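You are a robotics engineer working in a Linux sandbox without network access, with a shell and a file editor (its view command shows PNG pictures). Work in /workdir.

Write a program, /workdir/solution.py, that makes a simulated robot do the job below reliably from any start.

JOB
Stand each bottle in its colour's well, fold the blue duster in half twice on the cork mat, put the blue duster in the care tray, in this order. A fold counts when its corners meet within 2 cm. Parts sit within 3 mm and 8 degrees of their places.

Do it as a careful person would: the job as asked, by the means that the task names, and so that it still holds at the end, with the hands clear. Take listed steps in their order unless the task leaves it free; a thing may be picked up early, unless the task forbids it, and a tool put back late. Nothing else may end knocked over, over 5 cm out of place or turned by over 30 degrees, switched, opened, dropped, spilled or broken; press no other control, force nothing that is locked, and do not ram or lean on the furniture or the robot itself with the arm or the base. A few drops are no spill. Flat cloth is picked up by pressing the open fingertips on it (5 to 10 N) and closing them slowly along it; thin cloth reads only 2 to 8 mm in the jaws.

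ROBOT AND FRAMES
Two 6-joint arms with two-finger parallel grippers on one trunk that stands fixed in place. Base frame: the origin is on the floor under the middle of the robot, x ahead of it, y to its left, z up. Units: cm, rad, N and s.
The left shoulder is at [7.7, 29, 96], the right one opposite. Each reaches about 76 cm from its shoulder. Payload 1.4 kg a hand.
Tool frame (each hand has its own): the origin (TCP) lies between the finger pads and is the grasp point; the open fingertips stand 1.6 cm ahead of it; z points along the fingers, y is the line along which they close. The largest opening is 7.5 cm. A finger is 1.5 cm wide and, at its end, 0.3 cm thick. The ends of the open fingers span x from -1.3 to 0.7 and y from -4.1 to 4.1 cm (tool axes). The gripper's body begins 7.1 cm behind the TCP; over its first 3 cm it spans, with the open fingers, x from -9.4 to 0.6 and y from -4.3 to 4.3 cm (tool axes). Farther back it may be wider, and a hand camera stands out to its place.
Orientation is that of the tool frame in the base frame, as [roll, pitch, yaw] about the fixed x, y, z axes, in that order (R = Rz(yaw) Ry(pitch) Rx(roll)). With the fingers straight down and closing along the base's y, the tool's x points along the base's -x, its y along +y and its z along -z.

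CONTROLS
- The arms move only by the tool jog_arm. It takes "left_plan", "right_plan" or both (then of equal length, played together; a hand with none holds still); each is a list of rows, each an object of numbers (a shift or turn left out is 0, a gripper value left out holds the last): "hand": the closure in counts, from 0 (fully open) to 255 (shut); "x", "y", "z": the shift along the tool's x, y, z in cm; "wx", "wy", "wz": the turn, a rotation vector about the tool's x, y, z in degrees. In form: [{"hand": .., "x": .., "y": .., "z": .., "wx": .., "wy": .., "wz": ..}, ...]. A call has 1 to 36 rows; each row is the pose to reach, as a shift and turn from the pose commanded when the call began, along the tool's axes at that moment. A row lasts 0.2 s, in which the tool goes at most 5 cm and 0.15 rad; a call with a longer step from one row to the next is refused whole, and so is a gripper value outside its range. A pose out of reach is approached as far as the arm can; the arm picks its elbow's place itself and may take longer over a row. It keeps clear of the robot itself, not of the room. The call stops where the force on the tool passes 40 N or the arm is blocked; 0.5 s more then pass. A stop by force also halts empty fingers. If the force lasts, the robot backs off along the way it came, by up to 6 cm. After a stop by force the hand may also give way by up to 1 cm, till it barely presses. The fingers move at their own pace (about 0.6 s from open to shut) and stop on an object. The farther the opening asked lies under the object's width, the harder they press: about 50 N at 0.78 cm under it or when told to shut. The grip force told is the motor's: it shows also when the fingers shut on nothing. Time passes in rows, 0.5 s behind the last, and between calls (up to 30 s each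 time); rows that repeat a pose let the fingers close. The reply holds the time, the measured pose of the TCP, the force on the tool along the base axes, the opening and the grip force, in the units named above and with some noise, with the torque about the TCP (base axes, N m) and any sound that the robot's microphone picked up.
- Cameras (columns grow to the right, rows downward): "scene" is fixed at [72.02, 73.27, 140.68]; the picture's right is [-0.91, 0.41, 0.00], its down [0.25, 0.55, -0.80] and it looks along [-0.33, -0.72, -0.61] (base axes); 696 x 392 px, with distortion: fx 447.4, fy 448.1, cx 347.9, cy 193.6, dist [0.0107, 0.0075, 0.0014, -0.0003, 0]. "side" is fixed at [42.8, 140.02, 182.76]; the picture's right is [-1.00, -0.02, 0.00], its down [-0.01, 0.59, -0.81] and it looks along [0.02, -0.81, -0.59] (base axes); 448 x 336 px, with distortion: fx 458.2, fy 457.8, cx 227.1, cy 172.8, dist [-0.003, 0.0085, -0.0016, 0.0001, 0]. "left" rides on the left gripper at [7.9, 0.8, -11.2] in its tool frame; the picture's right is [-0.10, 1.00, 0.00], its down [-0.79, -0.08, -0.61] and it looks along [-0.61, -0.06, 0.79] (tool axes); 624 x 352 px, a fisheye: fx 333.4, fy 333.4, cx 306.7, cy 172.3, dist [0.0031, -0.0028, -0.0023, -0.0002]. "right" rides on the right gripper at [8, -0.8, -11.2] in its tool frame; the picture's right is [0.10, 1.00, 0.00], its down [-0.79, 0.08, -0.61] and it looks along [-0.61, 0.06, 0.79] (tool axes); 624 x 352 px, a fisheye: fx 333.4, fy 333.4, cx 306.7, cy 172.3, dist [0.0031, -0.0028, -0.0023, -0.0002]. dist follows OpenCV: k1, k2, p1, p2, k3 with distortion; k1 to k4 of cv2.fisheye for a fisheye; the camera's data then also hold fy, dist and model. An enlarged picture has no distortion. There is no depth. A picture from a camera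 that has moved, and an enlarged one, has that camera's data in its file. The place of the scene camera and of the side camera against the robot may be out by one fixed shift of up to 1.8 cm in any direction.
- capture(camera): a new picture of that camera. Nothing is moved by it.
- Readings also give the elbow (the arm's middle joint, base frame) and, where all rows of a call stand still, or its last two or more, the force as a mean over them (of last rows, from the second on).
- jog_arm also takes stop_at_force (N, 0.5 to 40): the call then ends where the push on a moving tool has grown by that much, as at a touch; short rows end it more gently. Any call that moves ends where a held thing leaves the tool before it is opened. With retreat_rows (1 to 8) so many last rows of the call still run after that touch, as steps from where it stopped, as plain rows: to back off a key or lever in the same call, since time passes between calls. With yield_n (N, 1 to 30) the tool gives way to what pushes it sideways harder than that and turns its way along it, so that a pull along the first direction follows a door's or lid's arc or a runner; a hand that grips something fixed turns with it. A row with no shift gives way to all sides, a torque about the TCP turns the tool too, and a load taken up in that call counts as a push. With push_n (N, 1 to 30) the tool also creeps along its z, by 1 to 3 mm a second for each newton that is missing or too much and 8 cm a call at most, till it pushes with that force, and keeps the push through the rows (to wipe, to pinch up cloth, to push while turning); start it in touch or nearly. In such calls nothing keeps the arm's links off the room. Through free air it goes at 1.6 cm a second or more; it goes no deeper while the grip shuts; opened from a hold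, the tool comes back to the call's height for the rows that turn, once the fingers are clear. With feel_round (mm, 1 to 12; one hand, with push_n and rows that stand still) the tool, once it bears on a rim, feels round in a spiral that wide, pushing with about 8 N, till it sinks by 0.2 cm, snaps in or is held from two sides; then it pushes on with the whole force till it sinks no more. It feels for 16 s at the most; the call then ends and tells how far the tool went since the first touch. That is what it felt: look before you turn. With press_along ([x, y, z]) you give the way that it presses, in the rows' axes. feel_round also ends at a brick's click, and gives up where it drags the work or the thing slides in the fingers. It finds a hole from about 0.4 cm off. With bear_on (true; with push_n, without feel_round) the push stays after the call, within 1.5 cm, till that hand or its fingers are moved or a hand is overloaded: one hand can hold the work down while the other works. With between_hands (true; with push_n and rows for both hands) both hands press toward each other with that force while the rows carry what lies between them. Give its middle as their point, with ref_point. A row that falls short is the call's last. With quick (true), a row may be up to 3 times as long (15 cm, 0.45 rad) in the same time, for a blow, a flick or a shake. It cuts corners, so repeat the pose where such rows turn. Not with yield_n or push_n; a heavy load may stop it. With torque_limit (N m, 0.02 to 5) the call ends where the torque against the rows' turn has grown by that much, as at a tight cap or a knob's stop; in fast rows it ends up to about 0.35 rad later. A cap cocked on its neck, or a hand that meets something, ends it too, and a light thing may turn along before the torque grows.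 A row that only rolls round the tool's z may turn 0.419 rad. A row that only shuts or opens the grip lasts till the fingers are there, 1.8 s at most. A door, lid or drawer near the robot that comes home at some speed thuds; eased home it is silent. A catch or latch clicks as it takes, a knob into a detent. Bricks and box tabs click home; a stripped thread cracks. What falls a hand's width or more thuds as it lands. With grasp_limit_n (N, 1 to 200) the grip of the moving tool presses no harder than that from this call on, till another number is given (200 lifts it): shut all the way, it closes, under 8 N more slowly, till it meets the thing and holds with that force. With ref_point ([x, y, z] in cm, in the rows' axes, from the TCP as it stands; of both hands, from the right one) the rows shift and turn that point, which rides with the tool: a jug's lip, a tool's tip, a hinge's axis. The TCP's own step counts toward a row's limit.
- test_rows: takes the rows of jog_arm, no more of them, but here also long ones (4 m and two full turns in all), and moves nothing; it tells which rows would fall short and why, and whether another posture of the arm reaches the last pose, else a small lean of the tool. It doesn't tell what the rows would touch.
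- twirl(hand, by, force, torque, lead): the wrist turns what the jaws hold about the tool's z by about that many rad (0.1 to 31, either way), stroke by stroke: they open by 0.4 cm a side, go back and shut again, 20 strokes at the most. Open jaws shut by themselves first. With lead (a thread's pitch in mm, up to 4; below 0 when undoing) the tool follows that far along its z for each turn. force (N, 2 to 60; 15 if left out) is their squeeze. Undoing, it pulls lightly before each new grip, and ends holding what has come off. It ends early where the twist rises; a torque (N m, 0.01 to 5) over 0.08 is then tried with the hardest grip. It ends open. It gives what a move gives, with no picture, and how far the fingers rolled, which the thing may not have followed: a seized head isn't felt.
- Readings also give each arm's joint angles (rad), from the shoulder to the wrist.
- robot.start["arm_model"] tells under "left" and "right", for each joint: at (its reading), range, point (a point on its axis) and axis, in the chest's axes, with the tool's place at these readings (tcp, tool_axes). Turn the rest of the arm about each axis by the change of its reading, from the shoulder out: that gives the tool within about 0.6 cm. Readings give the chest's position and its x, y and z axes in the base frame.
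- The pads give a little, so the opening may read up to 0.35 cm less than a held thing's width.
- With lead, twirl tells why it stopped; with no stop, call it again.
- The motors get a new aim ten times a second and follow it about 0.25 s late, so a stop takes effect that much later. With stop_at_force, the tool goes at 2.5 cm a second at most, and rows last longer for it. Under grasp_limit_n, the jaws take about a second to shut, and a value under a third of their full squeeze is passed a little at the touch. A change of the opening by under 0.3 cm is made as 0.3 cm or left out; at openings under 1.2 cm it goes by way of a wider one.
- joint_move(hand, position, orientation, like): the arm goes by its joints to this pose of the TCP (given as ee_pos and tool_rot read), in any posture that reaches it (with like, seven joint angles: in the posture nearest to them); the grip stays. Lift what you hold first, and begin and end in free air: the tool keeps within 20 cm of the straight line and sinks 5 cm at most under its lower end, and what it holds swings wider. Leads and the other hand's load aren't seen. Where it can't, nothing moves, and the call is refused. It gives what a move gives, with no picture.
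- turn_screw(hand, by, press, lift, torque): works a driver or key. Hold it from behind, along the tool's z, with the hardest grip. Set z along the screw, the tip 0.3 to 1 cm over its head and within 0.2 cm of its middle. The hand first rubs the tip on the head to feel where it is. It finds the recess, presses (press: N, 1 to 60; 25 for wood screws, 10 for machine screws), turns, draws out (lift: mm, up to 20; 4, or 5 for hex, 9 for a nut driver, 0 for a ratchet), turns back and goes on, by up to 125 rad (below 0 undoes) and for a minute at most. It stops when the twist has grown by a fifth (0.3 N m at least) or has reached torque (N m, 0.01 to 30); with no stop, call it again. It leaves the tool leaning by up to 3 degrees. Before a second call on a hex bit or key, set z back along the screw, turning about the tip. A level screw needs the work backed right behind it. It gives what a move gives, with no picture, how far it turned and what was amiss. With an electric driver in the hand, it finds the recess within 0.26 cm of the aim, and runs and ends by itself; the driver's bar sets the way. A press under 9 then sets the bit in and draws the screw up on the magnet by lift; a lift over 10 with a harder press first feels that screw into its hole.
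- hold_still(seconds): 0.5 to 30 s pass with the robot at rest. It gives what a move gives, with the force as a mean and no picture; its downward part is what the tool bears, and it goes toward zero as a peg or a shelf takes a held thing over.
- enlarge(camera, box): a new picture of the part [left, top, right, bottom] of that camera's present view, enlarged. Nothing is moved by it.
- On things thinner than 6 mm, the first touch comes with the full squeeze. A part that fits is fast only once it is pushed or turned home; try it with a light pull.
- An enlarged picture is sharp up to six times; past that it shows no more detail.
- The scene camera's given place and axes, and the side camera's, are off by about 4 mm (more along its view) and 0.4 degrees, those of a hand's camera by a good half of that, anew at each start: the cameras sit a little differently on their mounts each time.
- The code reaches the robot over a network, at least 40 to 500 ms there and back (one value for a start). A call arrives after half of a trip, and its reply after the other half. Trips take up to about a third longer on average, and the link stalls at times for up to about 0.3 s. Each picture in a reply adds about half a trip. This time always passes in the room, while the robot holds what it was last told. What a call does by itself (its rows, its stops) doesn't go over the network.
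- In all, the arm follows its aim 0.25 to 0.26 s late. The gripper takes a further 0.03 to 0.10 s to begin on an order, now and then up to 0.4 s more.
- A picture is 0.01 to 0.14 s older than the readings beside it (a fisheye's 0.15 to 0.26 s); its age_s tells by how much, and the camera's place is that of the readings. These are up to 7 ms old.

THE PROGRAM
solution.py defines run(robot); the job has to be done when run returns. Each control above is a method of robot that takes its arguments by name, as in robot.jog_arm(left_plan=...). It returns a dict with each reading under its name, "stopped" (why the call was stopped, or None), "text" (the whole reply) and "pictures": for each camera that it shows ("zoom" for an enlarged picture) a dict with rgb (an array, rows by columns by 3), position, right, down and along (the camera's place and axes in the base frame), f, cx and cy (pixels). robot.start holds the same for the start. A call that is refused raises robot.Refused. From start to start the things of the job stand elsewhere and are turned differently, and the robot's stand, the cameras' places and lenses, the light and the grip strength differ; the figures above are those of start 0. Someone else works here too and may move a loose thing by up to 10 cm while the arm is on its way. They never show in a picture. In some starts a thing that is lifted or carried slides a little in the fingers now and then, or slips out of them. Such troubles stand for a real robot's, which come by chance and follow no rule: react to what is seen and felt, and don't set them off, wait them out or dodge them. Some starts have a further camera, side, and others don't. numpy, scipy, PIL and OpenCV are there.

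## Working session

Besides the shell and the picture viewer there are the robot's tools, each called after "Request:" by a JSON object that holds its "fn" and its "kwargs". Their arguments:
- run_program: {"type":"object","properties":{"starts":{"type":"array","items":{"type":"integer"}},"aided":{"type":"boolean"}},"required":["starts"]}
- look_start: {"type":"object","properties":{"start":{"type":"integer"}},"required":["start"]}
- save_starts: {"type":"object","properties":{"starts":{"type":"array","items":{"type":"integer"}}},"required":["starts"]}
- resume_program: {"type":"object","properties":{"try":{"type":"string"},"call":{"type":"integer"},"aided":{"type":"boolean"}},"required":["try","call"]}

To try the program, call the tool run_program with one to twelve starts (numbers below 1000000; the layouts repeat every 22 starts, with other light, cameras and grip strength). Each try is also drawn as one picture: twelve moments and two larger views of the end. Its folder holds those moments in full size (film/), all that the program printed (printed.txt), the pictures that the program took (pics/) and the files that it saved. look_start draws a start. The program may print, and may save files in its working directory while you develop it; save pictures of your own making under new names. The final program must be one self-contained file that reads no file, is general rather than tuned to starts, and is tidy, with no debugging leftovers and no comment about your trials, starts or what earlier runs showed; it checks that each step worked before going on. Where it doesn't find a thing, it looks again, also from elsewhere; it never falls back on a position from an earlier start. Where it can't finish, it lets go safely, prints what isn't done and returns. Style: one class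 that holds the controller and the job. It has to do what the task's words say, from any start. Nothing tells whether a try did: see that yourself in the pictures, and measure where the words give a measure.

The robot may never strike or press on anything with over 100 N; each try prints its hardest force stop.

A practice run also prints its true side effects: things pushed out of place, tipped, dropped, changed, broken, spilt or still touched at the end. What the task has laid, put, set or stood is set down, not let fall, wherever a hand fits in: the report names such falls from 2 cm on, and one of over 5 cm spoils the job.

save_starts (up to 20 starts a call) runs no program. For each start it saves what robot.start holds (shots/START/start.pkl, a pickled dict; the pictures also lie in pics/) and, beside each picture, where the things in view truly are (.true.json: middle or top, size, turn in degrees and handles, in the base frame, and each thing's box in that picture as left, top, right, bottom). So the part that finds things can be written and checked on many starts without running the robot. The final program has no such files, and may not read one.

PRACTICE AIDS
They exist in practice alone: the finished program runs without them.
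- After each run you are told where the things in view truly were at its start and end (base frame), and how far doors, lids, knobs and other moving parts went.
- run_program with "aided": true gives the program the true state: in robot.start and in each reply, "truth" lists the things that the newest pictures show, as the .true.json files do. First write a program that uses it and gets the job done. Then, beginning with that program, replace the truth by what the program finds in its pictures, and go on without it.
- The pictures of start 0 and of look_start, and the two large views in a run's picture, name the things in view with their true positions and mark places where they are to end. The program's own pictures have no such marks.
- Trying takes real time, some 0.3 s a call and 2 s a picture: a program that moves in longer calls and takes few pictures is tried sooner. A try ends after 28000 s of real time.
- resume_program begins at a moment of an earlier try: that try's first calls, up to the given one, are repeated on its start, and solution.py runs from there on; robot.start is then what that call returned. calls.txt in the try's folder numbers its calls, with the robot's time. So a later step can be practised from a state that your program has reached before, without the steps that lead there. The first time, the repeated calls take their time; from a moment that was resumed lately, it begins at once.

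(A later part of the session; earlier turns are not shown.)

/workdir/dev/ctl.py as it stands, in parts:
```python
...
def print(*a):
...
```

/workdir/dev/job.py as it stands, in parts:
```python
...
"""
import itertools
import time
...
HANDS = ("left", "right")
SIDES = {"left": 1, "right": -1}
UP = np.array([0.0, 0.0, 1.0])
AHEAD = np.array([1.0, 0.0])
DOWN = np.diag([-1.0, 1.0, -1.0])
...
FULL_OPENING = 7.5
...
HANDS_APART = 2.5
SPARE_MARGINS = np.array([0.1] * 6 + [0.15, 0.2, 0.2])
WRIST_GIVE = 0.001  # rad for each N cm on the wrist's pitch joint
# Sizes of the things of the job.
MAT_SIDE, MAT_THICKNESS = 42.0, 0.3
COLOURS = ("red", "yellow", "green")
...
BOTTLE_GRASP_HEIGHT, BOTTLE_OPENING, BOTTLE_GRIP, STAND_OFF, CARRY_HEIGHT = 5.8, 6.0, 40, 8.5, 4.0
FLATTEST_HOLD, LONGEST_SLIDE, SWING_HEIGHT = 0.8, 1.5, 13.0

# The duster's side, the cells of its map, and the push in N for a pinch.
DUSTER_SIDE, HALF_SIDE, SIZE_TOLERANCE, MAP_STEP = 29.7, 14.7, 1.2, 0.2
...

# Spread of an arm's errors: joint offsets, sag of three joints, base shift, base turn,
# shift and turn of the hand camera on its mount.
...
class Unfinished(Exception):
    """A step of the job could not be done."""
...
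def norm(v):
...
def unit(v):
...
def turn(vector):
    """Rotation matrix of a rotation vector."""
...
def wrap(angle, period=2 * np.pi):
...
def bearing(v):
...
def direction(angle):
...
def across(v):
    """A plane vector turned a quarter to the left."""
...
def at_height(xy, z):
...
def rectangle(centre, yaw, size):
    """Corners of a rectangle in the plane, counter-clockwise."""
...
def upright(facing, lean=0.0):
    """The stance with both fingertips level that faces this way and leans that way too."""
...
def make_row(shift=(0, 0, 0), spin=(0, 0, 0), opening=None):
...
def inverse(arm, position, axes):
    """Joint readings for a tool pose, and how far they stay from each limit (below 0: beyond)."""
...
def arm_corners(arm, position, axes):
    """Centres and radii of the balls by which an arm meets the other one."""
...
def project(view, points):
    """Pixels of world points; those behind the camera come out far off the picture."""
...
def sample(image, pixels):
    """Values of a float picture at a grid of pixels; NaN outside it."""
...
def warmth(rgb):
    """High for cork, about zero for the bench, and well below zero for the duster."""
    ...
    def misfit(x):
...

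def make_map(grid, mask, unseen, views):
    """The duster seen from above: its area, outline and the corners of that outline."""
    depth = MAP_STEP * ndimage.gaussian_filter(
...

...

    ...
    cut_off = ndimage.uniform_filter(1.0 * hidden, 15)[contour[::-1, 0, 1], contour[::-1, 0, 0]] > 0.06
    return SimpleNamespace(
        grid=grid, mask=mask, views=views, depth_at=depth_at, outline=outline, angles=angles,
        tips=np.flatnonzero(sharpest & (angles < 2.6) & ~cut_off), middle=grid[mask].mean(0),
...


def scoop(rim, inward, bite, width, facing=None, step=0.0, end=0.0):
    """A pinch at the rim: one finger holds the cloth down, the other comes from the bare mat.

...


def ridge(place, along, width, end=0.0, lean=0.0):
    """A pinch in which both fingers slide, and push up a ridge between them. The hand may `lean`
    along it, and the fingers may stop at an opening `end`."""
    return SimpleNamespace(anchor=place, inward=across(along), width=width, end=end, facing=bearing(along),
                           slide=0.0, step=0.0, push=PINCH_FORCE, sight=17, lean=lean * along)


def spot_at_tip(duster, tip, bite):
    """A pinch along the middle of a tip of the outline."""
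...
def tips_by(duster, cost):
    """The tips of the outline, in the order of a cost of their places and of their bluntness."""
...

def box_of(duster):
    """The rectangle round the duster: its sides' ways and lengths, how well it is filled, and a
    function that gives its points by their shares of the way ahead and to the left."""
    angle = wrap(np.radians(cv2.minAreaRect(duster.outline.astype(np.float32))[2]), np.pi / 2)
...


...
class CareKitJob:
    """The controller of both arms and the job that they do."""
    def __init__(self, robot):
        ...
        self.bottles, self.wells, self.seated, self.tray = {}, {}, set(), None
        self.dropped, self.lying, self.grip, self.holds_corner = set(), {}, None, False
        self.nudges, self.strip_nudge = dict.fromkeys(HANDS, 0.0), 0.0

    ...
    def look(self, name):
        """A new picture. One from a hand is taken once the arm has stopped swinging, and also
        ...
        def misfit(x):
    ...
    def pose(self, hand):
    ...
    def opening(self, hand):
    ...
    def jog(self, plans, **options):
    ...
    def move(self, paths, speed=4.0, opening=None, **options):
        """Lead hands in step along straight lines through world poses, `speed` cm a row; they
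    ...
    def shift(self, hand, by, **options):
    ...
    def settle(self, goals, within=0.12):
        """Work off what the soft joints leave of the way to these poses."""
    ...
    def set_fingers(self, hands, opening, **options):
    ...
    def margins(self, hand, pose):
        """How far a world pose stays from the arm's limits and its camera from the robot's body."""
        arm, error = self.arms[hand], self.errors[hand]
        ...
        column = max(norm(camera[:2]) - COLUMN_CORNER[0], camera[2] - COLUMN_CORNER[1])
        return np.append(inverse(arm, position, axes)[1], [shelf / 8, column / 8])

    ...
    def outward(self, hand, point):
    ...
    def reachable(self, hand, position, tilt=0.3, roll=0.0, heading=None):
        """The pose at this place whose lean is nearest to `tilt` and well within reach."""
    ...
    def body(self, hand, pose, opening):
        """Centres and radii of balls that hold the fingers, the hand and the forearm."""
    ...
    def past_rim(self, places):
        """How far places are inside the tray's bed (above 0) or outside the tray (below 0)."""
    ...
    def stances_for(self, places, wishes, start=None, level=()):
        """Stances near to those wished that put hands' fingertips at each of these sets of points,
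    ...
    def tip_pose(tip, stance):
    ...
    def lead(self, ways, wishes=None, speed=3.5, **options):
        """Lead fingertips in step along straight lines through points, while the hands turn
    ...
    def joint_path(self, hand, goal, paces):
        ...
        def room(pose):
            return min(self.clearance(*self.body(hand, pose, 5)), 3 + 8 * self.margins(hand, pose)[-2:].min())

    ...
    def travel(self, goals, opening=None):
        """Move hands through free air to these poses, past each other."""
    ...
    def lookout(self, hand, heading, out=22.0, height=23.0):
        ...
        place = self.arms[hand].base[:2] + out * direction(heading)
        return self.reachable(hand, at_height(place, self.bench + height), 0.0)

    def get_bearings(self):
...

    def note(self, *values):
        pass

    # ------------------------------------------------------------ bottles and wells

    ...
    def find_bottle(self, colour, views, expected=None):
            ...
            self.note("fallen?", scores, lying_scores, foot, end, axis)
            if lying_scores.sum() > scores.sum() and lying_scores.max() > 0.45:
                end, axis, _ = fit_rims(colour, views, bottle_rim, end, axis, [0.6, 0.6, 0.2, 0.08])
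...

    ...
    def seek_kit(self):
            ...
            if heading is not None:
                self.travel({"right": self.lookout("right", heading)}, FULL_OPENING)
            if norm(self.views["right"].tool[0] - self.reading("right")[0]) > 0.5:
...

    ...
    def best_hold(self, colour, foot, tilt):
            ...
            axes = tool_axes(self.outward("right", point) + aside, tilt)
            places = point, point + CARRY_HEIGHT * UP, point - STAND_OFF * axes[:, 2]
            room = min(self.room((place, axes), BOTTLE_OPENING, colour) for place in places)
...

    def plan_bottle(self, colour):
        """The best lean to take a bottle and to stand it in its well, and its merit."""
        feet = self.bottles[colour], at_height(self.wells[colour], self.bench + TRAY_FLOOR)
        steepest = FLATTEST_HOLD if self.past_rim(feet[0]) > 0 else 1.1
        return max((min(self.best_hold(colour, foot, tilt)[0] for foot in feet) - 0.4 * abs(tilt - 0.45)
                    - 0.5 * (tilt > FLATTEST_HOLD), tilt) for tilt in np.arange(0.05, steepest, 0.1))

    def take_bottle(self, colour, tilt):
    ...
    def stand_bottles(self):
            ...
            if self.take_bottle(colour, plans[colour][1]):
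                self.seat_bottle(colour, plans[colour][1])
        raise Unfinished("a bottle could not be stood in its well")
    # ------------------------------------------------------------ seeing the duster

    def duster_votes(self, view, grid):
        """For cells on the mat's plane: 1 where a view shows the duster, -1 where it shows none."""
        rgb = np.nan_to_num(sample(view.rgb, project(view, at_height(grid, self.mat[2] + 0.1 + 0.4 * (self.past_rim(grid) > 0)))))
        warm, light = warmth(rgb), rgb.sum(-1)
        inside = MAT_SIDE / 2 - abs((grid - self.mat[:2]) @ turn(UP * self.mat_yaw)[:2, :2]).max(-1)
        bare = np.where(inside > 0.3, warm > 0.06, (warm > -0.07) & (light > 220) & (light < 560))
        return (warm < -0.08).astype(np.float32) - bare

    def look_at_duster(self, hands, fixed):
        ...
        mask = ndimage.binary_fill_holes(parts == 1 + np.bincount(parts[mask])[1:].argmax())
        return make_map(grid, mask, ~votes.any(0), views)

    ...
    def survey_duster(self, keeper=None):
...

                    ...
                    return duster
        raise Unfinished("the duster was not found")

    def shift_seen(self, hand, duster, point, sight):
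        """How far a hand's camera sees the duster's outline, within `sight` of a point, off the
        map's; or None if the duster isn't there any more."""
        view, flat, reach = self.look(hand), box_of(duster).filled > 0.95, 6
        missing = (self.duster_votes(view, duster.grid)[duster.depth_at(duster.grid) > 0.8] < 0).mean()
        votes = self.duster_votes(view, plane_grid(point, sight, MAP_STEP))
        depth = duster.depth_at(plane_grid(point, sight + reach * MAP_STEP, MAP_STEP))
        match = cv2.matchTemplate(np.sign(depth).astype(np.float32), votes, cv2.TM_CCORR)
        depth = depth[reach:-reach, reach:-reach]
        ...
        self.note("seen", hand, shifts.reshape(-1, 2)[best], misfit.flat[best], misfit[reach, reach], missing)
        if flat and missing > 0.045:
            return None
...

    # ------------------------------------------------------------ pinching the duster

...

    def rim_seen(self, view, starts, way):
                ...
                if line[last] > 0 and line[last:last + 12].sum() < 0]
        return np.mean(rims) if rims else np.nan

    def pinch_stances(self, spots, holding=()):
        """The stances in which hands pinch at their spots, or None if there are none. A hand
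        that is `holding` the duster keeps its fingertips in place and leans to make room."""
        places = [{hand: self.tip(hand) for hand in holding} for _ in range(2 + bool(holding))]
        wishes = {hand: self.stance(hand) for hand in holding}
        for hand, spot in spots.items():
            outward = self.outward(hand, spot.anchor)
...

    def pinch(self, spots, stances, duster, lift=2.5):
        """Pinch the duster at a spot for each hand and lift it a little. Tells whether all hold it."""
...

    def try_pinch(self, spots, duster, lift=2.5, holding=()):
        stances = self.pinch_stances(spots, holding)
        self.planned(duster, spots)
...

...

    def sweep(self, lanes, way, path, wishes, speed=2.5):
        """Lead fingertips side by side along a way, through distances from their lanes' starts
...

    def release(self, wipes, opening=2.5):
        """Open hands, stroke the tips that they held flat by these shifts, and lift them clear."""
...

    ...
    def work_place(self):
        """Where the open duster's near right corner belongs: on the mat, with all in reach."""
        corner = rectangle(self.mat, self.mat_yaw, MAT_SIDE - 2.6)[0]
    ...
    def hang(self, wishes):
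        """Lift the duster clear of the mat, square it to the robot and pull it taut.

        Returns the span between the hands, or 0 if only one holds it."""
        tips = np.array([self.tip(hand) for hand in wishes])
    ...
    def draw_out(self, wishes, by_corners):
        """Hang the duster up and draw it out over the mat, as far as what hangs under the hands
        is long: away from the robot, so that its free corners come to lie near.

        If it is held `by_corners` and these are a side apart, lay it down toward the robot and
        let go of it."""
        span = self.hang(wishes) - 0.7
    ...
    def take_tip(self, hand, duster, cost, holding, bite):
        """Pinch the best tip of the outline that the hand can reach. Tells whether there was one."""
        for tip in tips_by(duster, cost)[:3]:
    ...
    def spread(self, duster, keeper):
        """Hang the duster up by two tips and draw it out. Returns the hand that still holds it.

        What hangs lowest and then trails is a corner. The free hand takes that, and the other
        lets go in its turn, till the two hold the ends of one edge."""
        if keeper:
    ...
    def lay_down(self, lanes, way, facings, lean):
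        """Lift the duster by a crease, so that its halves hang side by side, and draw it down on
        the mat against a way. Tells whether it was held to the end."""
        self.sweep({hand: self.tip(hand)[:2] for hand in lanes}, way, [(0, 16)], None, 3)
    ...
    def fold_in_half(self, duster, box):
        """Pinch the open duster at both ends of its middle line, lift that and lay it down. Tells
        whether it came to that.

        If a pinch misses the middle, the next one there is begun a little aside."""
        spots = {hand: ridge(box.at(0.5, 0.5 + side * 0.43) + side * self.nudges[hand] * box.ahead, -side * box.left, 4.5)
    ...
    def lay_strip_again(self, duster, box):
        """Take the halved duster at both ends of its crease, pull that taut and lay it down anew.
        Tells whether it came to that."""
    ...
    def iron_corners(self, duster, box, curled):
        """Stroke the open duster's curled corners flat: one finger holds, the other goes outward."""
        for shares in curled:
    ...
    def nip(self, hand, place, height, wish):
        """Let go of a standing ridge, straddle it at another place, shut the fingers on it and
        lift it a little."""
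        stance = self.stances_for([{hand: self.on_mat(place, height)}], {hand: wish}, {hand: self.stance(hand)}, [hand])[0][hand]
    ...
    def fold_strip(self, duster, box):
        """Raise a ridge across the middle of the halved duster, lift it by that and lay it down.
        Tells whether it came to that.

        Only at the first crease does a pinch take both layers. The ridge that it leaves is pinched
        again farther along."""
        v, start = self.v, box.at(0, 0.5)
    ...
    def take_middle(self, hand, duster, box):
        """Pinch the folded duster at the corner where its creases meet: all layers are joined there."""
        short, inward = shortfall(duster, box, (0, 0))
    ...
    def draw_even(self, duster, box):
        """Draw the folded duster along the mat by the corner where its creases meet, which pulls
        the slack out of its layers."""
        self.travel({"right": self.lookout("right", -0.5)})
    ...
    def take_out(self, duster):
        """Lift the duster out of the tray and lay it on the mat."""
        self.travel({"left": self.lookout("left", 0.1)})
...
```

```bash
cd /workdir; mkdir -p bak/src_095 && cp src/*.py bak/src_095/ && cp dev/job.py bak/job_095.py && cp dev/harness.py bak/harness_095.py; cat dev/build.sh; grep -l Refused runs/0[5-9]*/log.txt | head -3
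cat > src/60_fold.py <<'E'
    # ------------------------------------------------------------ opening the duster

    def work_place(self):
        """Where the open duster's near right corner belongs: on the mat, with all in reach."""
        corner = rectangle(self.mat, self.mat_yaw, MAT_SIDE - 2.6)[0]
        return np.array([max(corner[0], self.arms["right"].base[0] + 28), corner[1]])

    def hang(self, wishes):
        """Lift the duster clear of the mat, square it to the robot and pull it taut.

        Returns the span between the hands, or 0 if only one holds it."""
        tips = np.array([self.tip(hand) for hand in wishes])
        first, half = tips.mean(0), (tips[0] - tips[-1]) * [0.5, 0.5, 0]
        last = self.on_mat(self.work_place() + [-6, DUSTER_SIDE / 2], DUSTER_SIDE + 3.5)
        spin = UP * wrap(np.pi / 2 - bearing(half))
        self.lead({hand: [first + (last - first) * [part ** 2, part, np.sin(part * np.pi / 2)]
                          + side * turn(spin * part) @ half for part in (0.25, 0.5, 0.75, 1)]
                   for hand, side in zip(wishes, (1, -1))}, wishes)
        if self.holds_duster(*HANDS):
            half = np.array([0, 0.7 * DUSTER_SIDE, 0])
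            self.lead({"left": [last + half], "right": [last - half]}, wishes, stop_at_force=TAUT_FORCE)
        return self.span() * self.holds_duster(*HANDS)

    def draw_out(self, wishes, by_corners):
        """Hang the duster up and draw it out over the mat, as far as what hangs under the hands
        is long: away from the robot, so that its free corners come to lie near.

        If it is held `by_corners` and these are a side apart, lay it down toward the robot and
        let go of it."""
        span = self.hang(wishes) - TAUT_STRETCH
        if idle := [hand for hand in HANDS if not self.holds_duster(hand)]:
            self.park(*idle)
        right = self.work_place() + [0, 9 if idle else np.clip((DUSTER_SIDE - span) / 2, -2, 5)]
        lanes = {"left": right + [0, 6 if idle else max(span, 18)], "right": right}
        lanes = {hand: lanes[hand] for hand in HANDS if hand not in idle}
        self.duster_place = self.work_place() + DUSTER_SIDE / 2
        if by_corners and 23 < span < DUSTER_SIDE:
            self.sweep(lanes, AHEAD, DRAW_BACK[:2], wishes, 3.5)
            self.sweep(lanes, AHEAD, DRAW_BACK[2:], {hand: wishes[hand] + [0.6, 0, 0] for hand in wishes}, 3.5)
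            self.release({hand: 1.5 * np.array([-1, side]) for hand, side in SIDES.items()})
        else:
            path = DRAW_BY_CORNER if idle else DRAW_BY_DIAGONAL if span > DUSTER_SIDE else DRAW_BY_EDGE
            self.sweep(lanes, AHEAD, path, wishes, 3.5)

    def take_tip(self, hand, duster, cost, holding, bite):
        """Pinch the best tip of the outline that the hand can reach. Tells whether there was one."""
        for tip in tips_by(duster, cost)[:3]:
            spots = {hand: spot_at_tip(duster, tip, bite)}
            apart = all(norm(spots[hand].anchor - self.tip(other)[:2]) > 8 for other in holding)
            if stances := apart and self.pinch_stances(spots, holding):
                self.pinch(spots, stances, duster, 1.5)
                return True
        return False

    def take_trailing_corner(self, hand, keeper, duster):
        """Pinch the tip that lies nearest to the robot while the `keeper` holds the duster."""
        def cost(tips):
            return tips[:, 0] + 0.15 * abs(tips[:, 1] - self.tip(keeper)[1])

        if self.take_tip(hand, duster, cost, [keeper], 2.2) and not self.holds_duster(hand):
            self.take_tip(hand, self.survey_duster(keeper), cost, [keeper], 2.8)
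        return self.holds_duster(hand)

    def spread(self, duster, keeper):
        """Hang the duster up by two tips and draw it out. Returns the hand that still holds it.

        What hangs lowest and then trails is a corner. The free hand takes that, and the other
        lets go in its turn, till the two hold the ends of one edge."""
        if keeper:
            order = keeper, OTHER[keeper]
            if not self.take_trailing_corner(OTHER[keeper], keeper, duster):
                return None
            by_corners, self.holds_corner = self.holds_corner, True
        else:
            order = "right", "left"
            by_corners = self.holds_corner = duster.area > 0.77 * DUSTER_SIDE ** 2
            for hand in order:
                self.take_tip(hand, duster, lambda tips: 0.5 * tips[:, 0] - SIDES[hand] * tips[:, 1],
                              list(filter(self.holds_duster, HANDS)), 2.6)
        holders = list(filter(self.holds_duster, HANDS))
        if not holders:
            return None
        spin = wrap(np.pi / 2 - bearing(self.tip("left") - self.tip("right"))) * (len(holders) - 1)
        if len(holders) == 1:
            self.park(OTHER[holders[0]])
        self.draw_out({hand: upright(np.clip(self.stance(hand)[2] + spin, -1.2, 1.2)) for hand in holders},
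                      by_corners)
        holders = list(filter(self.holds_duster, order))
        self.let_go(holders[:-1])
        return holders[-1] if holders else None

    def iron_corners(self, duster, curled):
        """Stroke the open duster's curled corners flat: one finger holds, the other goes outward."""
        for shares in curled:
            hand, start = HANDS[1 - shares[1]], max(5.6, 2 * duster.shortfalls[shares] + 1.5)
            spot = scoop(duster.box.at(*shares), inward_from(duster.box, shares), start, 1.3,
                         step=-0.1, end=min(start + 1, 7.3))
            self.try_pinch({hand: spot}, duster, 3.0)
            if shares != curled[-1]:
                self.park(hand)

    def take_out(self):
        """Lift the duster out of the tray and lay it on the mat."""
        duster = self.look_into_tray()
        if duster and self.try_pinch({"right": ridge(duster.middle, direction(self.tray.yaw), 5.0, 0.4)}, duster):
            self.lead({"right": [self.on_mat(duster.middle - [3, 0], 26)]})
            self.draw_out({"right": upright(0.4)}, False)

    # ------------------------------------------------------------ folding the duster

    def lay_down(self, lanes, facings, lean):
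        """Lift the duster by a crease, so that its halves hang side by side, and draw it down on
        the mat toward the robot. Tells whether it was held to the end."""
        self.sweep({hand: self.tip(hand)[:2] for hand in lanes}, AHEAD, [(0, DRAW_BY_CREASE[0][1])], None, 3)
        for path, tilt in ((DRAW_BY_CREASE[:1], 0.2), (DRAW_BY_CREASE[1:], lean)):
            self.sweep(lanes, AHEAD, path, {hand: np.r_[tilt * AHEAD, facings[hand]] for hand in lanes}, 3)
        held = self.holds_duster(*lanes)
        self.release(dict.fromkeys(lanes, -1.5 * AHEAD))
        self.duster_place = np.mean(list(lanes.values()), 0) + (HALF_SIDE / 2 - 2) * AHEAD
        return held

    def lay_strip(self, span):
        """Lay down the halved duster that the hands hold at both ends of its crease."""
        crease = self.work_place() + [5, DUSTER_SIDE / 2]
        return self.lay_down({hand: crease + [0, side * span / 2] for hand, side in SIDES.items()},
                             {hand: -side * np.pi / 2 for hand, side in SIDES.items()}, 0.7)

    def fold_in_half(self, duster):
        """Pinch the open duster at both ends of its middle line, lift that and lay it down. Tells
        whether it came to that.

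        If a pinch misses the middle, the next one there is begun a little aside."""
        box = duster.box
        spots = {hand: ridge(box.at(0.5, 0.5 + side * 0.43) + side * self.nudges[hand] * box.ahead,
                             -side * box.left, 4.5) for hand, side in SIDES.items()}
        if not self.try_pinch(spots, duster):
            return False
        for hand, side in SIDES.items():
            left, right = self.halves_seen(hand, -side * box.left, [1.5, 2.5, 3.5])
            self.nudges[hand] = 0.3 * np.sign(left - right) if abs(left - right) > 1.4 else 0.0
        return not any(self.nudges.values()) and self.lay_strip(self.span())

    def fold_once(self):
        """Spread the duster till it lies open and flat, and fold it in half."""
        keeper, ironed, misses = None, False, 0
        while True:
            duster = self.examine(keeper)
            flat = not keeper and misses < 4 and has_size(duster.box, [DUSTER_SIDE - 0.2] * 2, 0.955)
            curled = [shares for shares, short in duster.shortfalls.items()
                      if short > (1.8 if shares == (1, 0) else 1.0)]
            if keeper and duster.area > 0.7 * DUSTER_SIDE ** 2:
                keeper = None
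            elif not keeper and self.past_rim(duster.middle) > 0:
                self.take_out()
            elif flat and curled and not ironed:
                self.iron_corners(duster, curled)
                ironed = True
            elif flat and max(duster.shortfalls.values()) < 2.2:
                if self.fold_in_half(duster):
                    return
                misses += 1
            else:
                keeper, ironed, misses = self.spread(duster, keeper), False, 0

    def lay_strip_again(self, duster):
        """Take the halved duster at both ends of its crease, pull that taut and lay it down anew."""
        box = duster.box
        spots = {hand: scoop(box.at(0, 0.5 + side * 0.41), box.ahead, 2.2, 3.8,
                             bearing(box.ahead) - side * np.pi / 2, step=0.15) for hand, side in SIDES.items()}
        if self.try_pinch(spots, duster):
            stances = {hand: self.stance(hand) for hand in HANDS}
            middle = np.mean([self.tip(hand) for hand in HANDS], 0)[:2] + 3 * box.ahead
            self.sweep({hand: self.tip(hand)[:2] for hand in HANDS}, AHEAD, [(3, 10)], stances)
            self.lead({hand: [self.on_mat(middle + side * 0.55 * DUSTER_SIDE * box.left, 10)]
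                       for hand, side in SIDES.items()}, stances, stop_at_force=TAUT_FORCE)
            if self.holds_duster(*HANDS):
                self.lay_strip(self.span() - TAUT_STRETCH)

    def nip(self, hand, place, facing):
        """Let go of a standing ridge, straddle it at another place, shut the fingers on it and
        lift it a little."""
        stance = self.stances_for([{hand: self.on_mat(place, NIP_HEIGHT)}], {hand: upright(facing)},
                                  {hand: self.stance(hand)}, [hand])[0][hand]
        self.set_fingers([hand], 5.0)
        poses = [self.tip_pose(self.on_mat(place, level), stance) for level in (4, NIP_HEIGHT + 1, NIP_HEIGHT)]
        position, axes = self.pose(hand)
        self.move({hand: [(position + 1.5 * UP, axes), *poses[:2]]}, 2.0)
        self.settle({hand: poses[2]}, 0.2)
        self.jog({hand: [make_row(opening=opening) for opening in (4, 3, 2, 1, 0, 0, 0)]})
        self.shift(hand, UP)

    def fold_strip(self, duster):
        """Raise a ridge across the middle of the halved duster, lift it by that and lay it down.
        Tells whether it came to that.

        Only at the first crease does a pinch take both layers. The ridge that it leaves is pinched
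        again farther along, and must have drawn in both halves alike and far enough."""
        box, start = duster.box, duster.box.at(0, 0.5)
        aside = self.strip_nudge - 0.3 * direction(self.outward("left", start)) @ box.left
        if not self.try_pinch({"left": ridge(start + 0.3 * box.ahead + aside * box.left, box.ahead, 6.0)}, duster):
            return False
        start += box.left * ((self.tip("left")[:2] - start) @ box.left)
        self.nip("left", start + 6.5 * box.ahead, bearing(box.ahead))
        left, right = self.halves_seen("left", box.ahead, [0.0])
        if abs(left - right) > 1.7:
            self.strip_nudge = np.clip(self.strip_nudge + 0.2 * np.sign(left - right), -0.4, 0.4)
            return False
        if left + right > DUSTER_SIDE - 3.85 or not self.holds_duster("left") or self.opening("left") > 0.75:
            return False
        end = np.minimum(self.work_place() + [9, 21], self.mat[:2] + [-1.5, 5])
        return self.lay_down({"left": end}, {"left": np.pi / 2}, 0.9)

    def fold_again(self):
        """Fold the halved duster in half, once it lies neatly. Tells whether it came to that."""
        for _ in range(10):
            duster = self.examine()
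            if abs(duster.box.size[0] - HALF_SIDE) > 1.5 or duster.box.size[1] < 20:
                break
            if not has_size(duster.box, [HALF_SIDE, DUSTER_SIDE], 0.985) or max(duster.shortfalls.values()) > 1.5:
                self.lay_strip_again(duster)
            elif self.fold_strip(duster):
                return True
        return False

    def take_middle(self, hand, duster):
        """Pinch the folded duster at the corner where its creases meet: all layers are joined there."""
        inward = inward_from(duster.box, (0, 0))
        rim = duster.box.at(0, 0) + duster.shortfalls[0, 0] * inward
        return self.try_pinch({hand: scoop(rim, inward, 2.4, 4.2, step=0.3)}, duster, 1.5)

    def draw_even(self):
        """Draw the folded duster along the mat by the corner where its creases meet, which pulls
        the slack out of its layers and brings it within both hands' reach. Tells whether it did."""
        for _ in range(3):
            duster = self.examine()
            if self.beyond_mending(duster):
                break
            self.park("right", heading=-0.5)
            if self.take_middle("left", duster):
                way = inward_from(duster.box, (0, 0))
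                end = self.tip("left")[:2] - 12 * way
                self.sweep({"left": end}, way, DRAW_EVEN, {"left": np.r_[0.6 * way, self.stance("left")[2]]})
                self.release({"left": -1.2 * way})
                self.duster_place = end + 9 * way
                return True
        return False

    def push_corners_together(self, hand, duster):
        """Shut the fingers across the folded duster's free corners, clear of the tray's rim."""
        inward = inward_from(duster.box, (1, 1))
        place = duster.box.at(1, 1) + max(2.4, duster.shortfalls[1, 1] + 1.0) * inward
        widths = [width for width in (7.0, 6.0, 5.0)
                  if abs(self.past_rim(place + np.outer([-width / 2, width / 2], across(inward)))).min() > 1.5]
        if widths:
            lean = 0.65 * (self.past_rim(place) > 0)
            self.try_pinch({hand: ridge(place, -inward, widths[0], lean)}, duster, 0.5)
            if self.tip(hand)[2] < self.mat[2] + 5:
                self.release({hand: np.zeros(2)}, 1.5)

    def leeway(self):
        """How untidy the folded duster may look: the more, the longer the job has taken."""
        return NEAT * 2 ** (self.state["t"] // PATIENCE)

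    def beyond_mending(self, duster):
        return duster is None or untidiness(duster) > self.leeway() + 1.5

    def square_up(self, hand, look):
        """Push the folded duster's corners together till it looks neat. Tells whether it does."""
        duster = look()
        for pushes in range(4):
            if self.beyond_mending(duster) or pushes >= 2 and untidiness(duster) < NEAT:
                break
            self.push_corners_together(hand, duster)
            duster = look()
        return duster is not None and untidiness(duster) < self.leeway()

    # ------------------------------------------------------------ stowing the duster

    def look_into_tray(self):
        """Map the duster along the bed's diagonal, between the fingers; None if it isn't in the bed."""
        facing = self.tray.yaw + 0.85
        tip = self.on_mat(self.tray.bed - 9 * direction(facing), 20)
        stance = self.stances_for([{"right": tip}], {"right": upright(facing)})[0]["right"]
        self.travel({"left": self.lookout("left", 0.1), "right": self.tip_pose(tip, stance)}, FULL_OPENING)
        duster = self.look_at_duster(["right"], [])
        return duster if duster and self.past_rim(duster.middle) > 0 else None

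    def stow(self):
        """Take the folded duster by the corner where its creases meet and draw it over the rim
        into the tray. Tells whether it came to that."""
        for _ in range(3):
            duster = self.examine()
            if self.beyond_mending(duster):
                break
            if self.take_middle("right", duster):
                inward = inward_from(duster.box, (0, 0))
                self.sweep({"right": self.tip("right")[:2]}, -inward, [(2, 3), (4, 6)],
                           {"right": np.r_[0.3 * inward, self.stance("right")[2]]})
                self.find_tray([self.look(name) for name in self.fixed])
                axes = np.array([direction(self.tray.yaw), across(direction(self.tray.yaw))])
                way = [self.on_mat(self.tray.bed + np.array(place) @ axes, height) for *place, height in DRAW_INTO_TRAY]
                diagonal = unit(axes.sum(0))
                self.lead({"right": way}, {"right": np.r_[0.5 * diagonal, self.tray.yaw - np.pi / 4]}, 2.5)
                self.release({"right": -1.2 * diagonal})
                self.duster_place = self.tray.bed
                return True
        return False

    def fold_and_stow_duster(self):
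        """Fold the duster twice and put it in the tray; begin anew where a step has left it untidy."""
        while True:
            self.fold_once()
            if (self.fold_again() and self.draw_even() and self.square_up("left", self.examine)
                    and self.stow() and self.square_up("right", self.look_into_tray)):
                return

    # ------------------------------------------------------------ the job

    def let_go_safely(self):
        if self.tray is not None:
            if self.holds_bottle():
                self.set_bottle_down()
                self.let_go_of_bottle()
            self.let_go(HANDS)
            self.park(*HANDS)

    def carry_out(self):
        """Do the steps in their order, each anew after a trouble; tell what is left undone."""
        steps = {"find the cork mat": self.get_bearings,
                 "stand each bottle in its well": self.stand_bottles,
                 "fold the duster twice and put it in the tray": self.fold_and_stow_duster}
        troubles = []
        while steps and len(troubles) < 3 and self.state["t"] < LONGEST_JOB:
            name = next(iter(steps))
            try:
                steps[name]()
                del steps[name]
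            except (Unfinished, self.robot.Refused) as trouble:
                troubles.append(str(trouble))
                with contextlib.suppress(self.robot.Refused):
                    self.let_go_safely()
        if steps:
            print(f"Not done: {'; '.join(steps)}. Troubles: {'; '.join(troubles)}.")
        else:
            print("The bottles stand in their wells and the folded duster lies in the tray.")


def run(robot):
    CareKitJob(robot).carry_out()
E
python3 - <<'E'
import re
def sub(f,a,b,n=1):
    s=open(f).read(); assert s.count(a)>=1,(f,a); assert n==0 or s.count(a)==n,(f,a,s.count(a)); open(f,'w').write(s.replace(a,b))
for f in ('src/30_ctl.py','src/40_bottles.py','src/50_duster.py'):
    s=open(f).read(); s=re.sub(r'\n +self\.(note|planned)\(.*','',s); open(f,'w').write(s)
H,O,C,B,D=('src/%s.py'%n for n in('00_head','20_outline','30_ctl','40_bottles','50_duster'))
sub(H,'import itertools','import contextlib\nimport itertools')
sub(H,'SIDES = {"left": 1, "right": -1}\n','SIDES = {"left": 1, "right": -1}\nOTHER = {"left": "right", "right": "left"}\n')
sub(H,'[0.15, 0.2, 0.2])','[0.15, 0.2, 0.2, 0.25])')
sub(H,'MAT_SIDE, MAT_THICKNESS = 42.0, 0.3','MAT_SIDE, MAT_THICKNESS, WALL_FROM_MAT_MIDDLE = 42.0, 0.3, 66.0')
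s=open(H).read(); a=s.index("# The duster's side"); b=s.index("# Spread of an arm's errors")
s=s[:a]+'''# The duster's side, open and folded, and the cells of its map.
DUSTER_SIDE, HALF_SIDE, SIZE_TOLERANCE, MAP_STEP = 29.7, 14.7, 1.2, 0.2
# The push in N for a pinch, the pull in N that makes the duster taut and what the arms then give,
# and the height at which a standing ridge is taken.
PINCH_FORCE, TAUT_FORCE, TAUT_STRETCH, NIP_HEIGHT = 7, 6, 0.7, 1.1

# Ways of the fingertips that draw the duster over the mat: distances ahead and heights.
DRAW_BY_EDGE = (-6, 27), (2, 21.5), (14, 10), (21, 4.5), (25, 3)
DRAW_BY_DIAGONAL = (-5, 21), (3, 16), (12, 7), (18, 3)
DRAW_BY_CORNER = (-3, 35), (6, 30), (18, 19), (25, 10)
DRAW_BACK = (31.5, 33), (31.5, 28.5), (24.5, 21.5), (13.5, 10.5), (6, 4.5), (1.5, 2.6)
DRAW_BY_CREASE = (21, 16), (19, 13), (11, 11), (6, 7), (2.5, 4), (0, 2.5)
DRAW_EVEN = (10, 3), (6, 4), (0, 2.4)
# The way into the tray: distances ahead and to the left of its bed's middle, and heights.
DRAW_INTO_TRAY = (1.5, 14, 7), (2, 6, 6.5), (1, -1, 5), (-1.8, -4.8, 3.6), (-5, -6.9, 2.6)

# The untidiness up to which the folded duster counts as neat, the time in s after which twice as
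# much will do, and the time in s at which the job is given up.
NEAT, PATIENCE, LONGEST_JOB = 0.8, 1800, 4200

'''+s[b:]; open(H,'w').write(s)
# outline
sub(O,'def make_map(grid, mask, unseen, views):\n    """The duster seen from above: its area, outline and the corners of that outline."""',
 'def make_map(grid, mask, unseen):\n    """The duster seen from above: its area, its outline, the tips of that, the box round it, and\n    how far the outline stays behind each corner of the box."""')
s=open(O).read(); a=s.index('    return SimpleNamespace(\n        grid=grid'); b=s.index('def scoop')
s=s[:a]+'''    area = mask.sum() * MAP_STEP ** 2
    box = box_round(outline, area)
    return SimpleNamespace(
        grid=grid, mask=mask, depth_at=depth_at, outline=outline, angles=angles, area=area, box=box,
        tips=np.flatnonzero(sharpest & (angles < 2.6) & ~cut_off), middle=grid[mask].mean(0),
        hidden=hidden.sum() * MAP_STEP ** 2 / 0.5,
        shortfalls={shares: ((outline - box.at(*shares)) @ inward_from(box, shares)).min()
                    for shares in ((1, 1), (1, 0), (0, 1), (0, 0))})


def box_round(outline, area):
    """The rectangle round an outline: its sides' ways and lengths, how well it is filled, and a
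    function that gives its points by their shares of the way ahead and to the left."""
    angle = wrap(np.radians(cv2.minAreaRect(outline.astype(np.float32))[2]), np.pi / 2)
    ways = np.array([direction(angle), across(direction(angle))])
    low, high = np.percentile(outline @ ways.T, [8, 92], axis=0)
    return SimpleNamespace(ahead=ways[0], left=ways[1], size=high - low, filled=area / np.prod(high - low),
                           at=lambda *shares: (low + shares * (high - low)) @ ways)


def inward_from(box, shares):
    """The way in from a corner of a box."""
    return unit((0.5 - np.array(shares)) @ np.array([box.ahead, box.left]))


def has_size(box, size, filled):
    return box.filled > filled and (abs(box.size - size) < SIZE_TOLERANCE).all()


def untidiness(duster):
    """How far the twice folded duster's outline is from a square with one sharp free corner.
    Layers that lie askew notch that corner, widen the box and leave a part of it empty."""
    return max(duster.shortfalls[1, 1], 25 * (1 - duster.box.filled), abs(duster.box.size - HALF_SIDE).max() - 0.6)


'''+s[b:s.index('\n\ndef box_of')]; open(O,'w').write(s)
sub(O,'''def ridge(place, along, width, end=0.0, lean=0.0):
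    """A pinch in which both fingers slide, and push up a ridge between them. The hand may `lean`
    along it, and the fingers may stop at an opening `end`."""
    return SimpleNamespace(anchor=place, inward=across(along), width=width, end=end,''','''def ridge(place, along, width, lean=0.0):
    """A pinch in which both fingers slide, and push up a ridge between them. The hand may `lean`
    along it."""
    return SimpleNamespace(anchor=place, inward=across(along), width=width, end=0.0,''')
# controller
sub(C,'''        self.dropped, self.lying, self.grip, self.holds_corner = set(), {}, None, False
''','''        self.dropped, self.lying, self.grip, self.missed_holds = set(), {}, None, []
        self.holds_corner, self.missed_at = False, np.zeros(2)
''')
sub(C,'''stays from the arm's limits and its camera from the robot's body."""''','''stays from the arm's limits, its camera from the robot's body,
        and the right arm from the wall at the bench's end."""''')
sub(C,'''        return np.append(inverse(arm, position, axes)[1], [shelf / 8, column / 8])''','''        wall = 8.0
        if hand == "right":
            centres, radii = arm_corners(arm, *pose)
            wall = (centres[:, 1] - radii).min() - self.mat[1] + WALL_FROM_MAT_MIDDLE
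        return np.append(inverse(arm, position, axes)[1], [shelf / 8, column / 8, wall / 8])''')
sub(C,'self.margins(hand, pose)[-2:]','self.margins(hand, pose)[-3:]')
sub(C,'''        return self.reachable(hand, at_height(place, self.bench + height), 0.0)
''','''        place[1] = max(place[1], self.mat[1] - WALL_FROM_MAT_MIDDLE + 12)
        return self.reachable(hand, at_height(place, self.bench + height), 0.0)

    def park(self, *hands, heading=0.1):
        self.travel({hand: self.lookout(hand, heading) for hand in hands}, FULL_OPENING)
''')
sub(C,'''
    def note(self, *values):
        pass
''','')
# bottles
sub(B,'if lying_scores.sum() > scores.sum() and lying_scores.max() > 0.45:','if lying_scores.sum() > scores.sum() and lying_scores.max() > max(scores.max() - 0.15, 0.45):')
sub(B,'self.travel({"right": self.lookout("right", heading)}, FULL_OPENING)','self.park("right", heading=heading)')
sub(B,'places = point, point + CARRY_HEIGHT * UP, point - STAND_OFF * axes[:, 2]','places = [point + CARRY_HEIGHT * UP, *np.linspace(point, point - STAND_OFF * axes[:, 2], 4)]')
sub(B,'''        """The best lean to take a bottle and to stand it in its well, and its merit."""''','''        """The best lean to take a bottle and to stand it in its well, and its merit. A lean in
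        which that bottle has been missed counts for less."""''')
sub(B,'''        return max((min(self.best_hold(colour, foot, tilt)[0] for foot in feet) - 0.4 * abs(tilt - 0.45)
                    - 0.5 * (tilt > FLATTEST_HOLD), tilt) for tilt in np.arange(0.05, steepest, 0.1))''','''        return max((min(self.best_hold(colour, foot, tilt)[0] for foot in feet) - 0.4 * abs(tilt - 0.45)
                    - 0.5 * (tilt > FLATTEST_HOLD) - 0.2 * self.missed_holds.count((colour, tilt)), tilt)
                   for tilt in np.arange(0.05, steepest, 0.1))''')
sub(B,'''                self.seat_bottle(colour, plans[colour][1])
''','''                self.seat_bottle(colour, plans[colour][1])
            else:
                self.missed_holds.append((colour, plans[colour][1]))
''')
# duster
sub(D,'''        rgb = np.nan_to_num(sample(view.rgb, project(view, at_height(grid, self.mat[2] + 0.1 + 0.4 * (self.past_rim(grid) > 0)))))
        warm, light = warmth(rgb), rgb.sum(-1)
''','''        cells = self.on_mat(grid, 0.1 + 0.4 * (self.past_rim(grid) > 0))
        rgb = np.nan_to_num(sample(view.rgb, project(view, cells)))
        warm, light = warmth(rgb), rgb.sum(-1)
        doubt = 0.07 * (light < 130)
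''')
sub(D,'warm > 0.06, (warm','warm > 0.06 + doubt, (warm')
sub(D,'(warm < -0.08).astype','(warm < -0.08 - doubt).astype')
sub(D,'make_map(grid, mask, ~votes.any(0), views)','make_map(grid, mask, ~votes.any(0))')
sub(D,'''        raise Unfinished("the duster was not found")
''','''        raise Unfinished("the duster was not found")

    def examine(self, keeper=None):
        """Let go of the duster, unless a `keeper` is to hold it, and map it."""
        if self.state["t"] > LONGEST_JOB:
            raise Unfinished("the duster did not come to lie neatly in time")
        if not keeper:
            self.let_go(HANDS)
        return self.survey_duster(keeper)
''')
sub(D,'''or None if the duster isn't there any more."""''','''or None if the duster isn't there any more, unless a new map has shown it there again."""''')
sub(D,'box_of(duster).filled','duster.box.filled')
s=open(D).read(); a=s.index('        if flat and missing > 0.045'); b=s.index('    # ------------------------------------------------------------ pinching')
s=s[:a]+'''        fits = misfit.flat[best] < 0.45
        near = (votes[depth > 0] < 0).mean() < 0.2 and misfit.flat[best] < 3 - 2 * flat
        if (flat and missing > 0.045 or not (fits or near)) and norm(duster.middle - self.missed_at) > 0.7:
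            self.missed_at = duster.middle
            return None
        return shifts.reshape(-1, 2)[best] * fits

'''+s[b:]; open(D,'w').write(s)
sub(D,'''        return np.mean(rims) if rims else np.nan
''','''        return np.mean(rims) if rims else np.nan

    def halves_seen(self, hand, along, distances):
        """How far the duster reaches to the left and to the right of a held ridge, at some
        distances along that."""
        view, starts = self.look(hand), self.tip(hand)[:2] + np.outer(distances, along)
        return [6 + self.rim_seen(view, starts + 6 * way, way) for way in (across(along), -across(along))]
''')
sub(D,'''    def try_pinch(self, spots, duster, lift=2.5, holding=()):
        stances = self.pinch_stances(spots, holding)''','''    def try_pinch(self, spots, duster, lift=2.5):
        stances = self.pinch_stances(spots)''')
sub(D,'def pinch(self, spots, stances, duster, lift=2.5):','def pinch(self, spots, stances, duster, lift):')
sub(D,'''    def sweep(self''','''    def span(self):
        return norm(self.tip("left") - self.tip("right"))

    def sweep(self''')
sub(D,'def release(self, wipes, opening=2.5)','def release(self, wipes, opening=3.0)')
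E
sh dev/build.sh; python3 -m pyflakes dev/job.py 2>&1 | head; awk 'length>120' dev/job.py; wc -l dev/job.py
```

```text
cd /workdir; cat src/*.py > dev/job.py
python3.13: No module named pyflakes
1895 dev/job.py
```

```bash
cd /workdir; ls; ls src dev; wc -l src/* dev/job.py; cat dev/build.sh
```

```text
bak
dev
pics
queue.txt
runs
shots
solution.py
src
start0
dev:
__pycache__
armchk.py
armfit.npy
armfit.pkl
armfit.py
armfit2.py
armfit3.py
b.py
build.sh
callpics.py
chk.py
cp.py
crop.py
ctl.py
curls.py
dg.py
drift.py
e1.py
e2.py
e3.py
e4.py
e5.py
edges.py
elbow.py
ex.py
ex2.py
exp.py
fc.py
feet.py
geo2.py
grips.py
harness.py
job.py
kin.py
kit.py
maps.py
miss.py
mock.py
multi.py
pics.py
ps.py
r.py
replay.py
shorts.py
sm.sh
snap.py
st2.py
stows.py
sum.py
t.py
tools.py
top.py
tops.py
tray.py
why.py

src:
00_head.py
10_geom.py
20_outline.py
30_ctl.py
40_bottles.py
50_duster.py
60_fold.py
   102 src/00_head.py
   383 src/10_geom.py
    84 src/20_outline.py
   411 src/30_ctl.py
   354 src/40_bottles.py
   212 src/50_duster.py
   349 src/60_fold.py
  1895 dev/job.py
  3790 total
cd /workdir; cat src/*.py > dev/job.py
```

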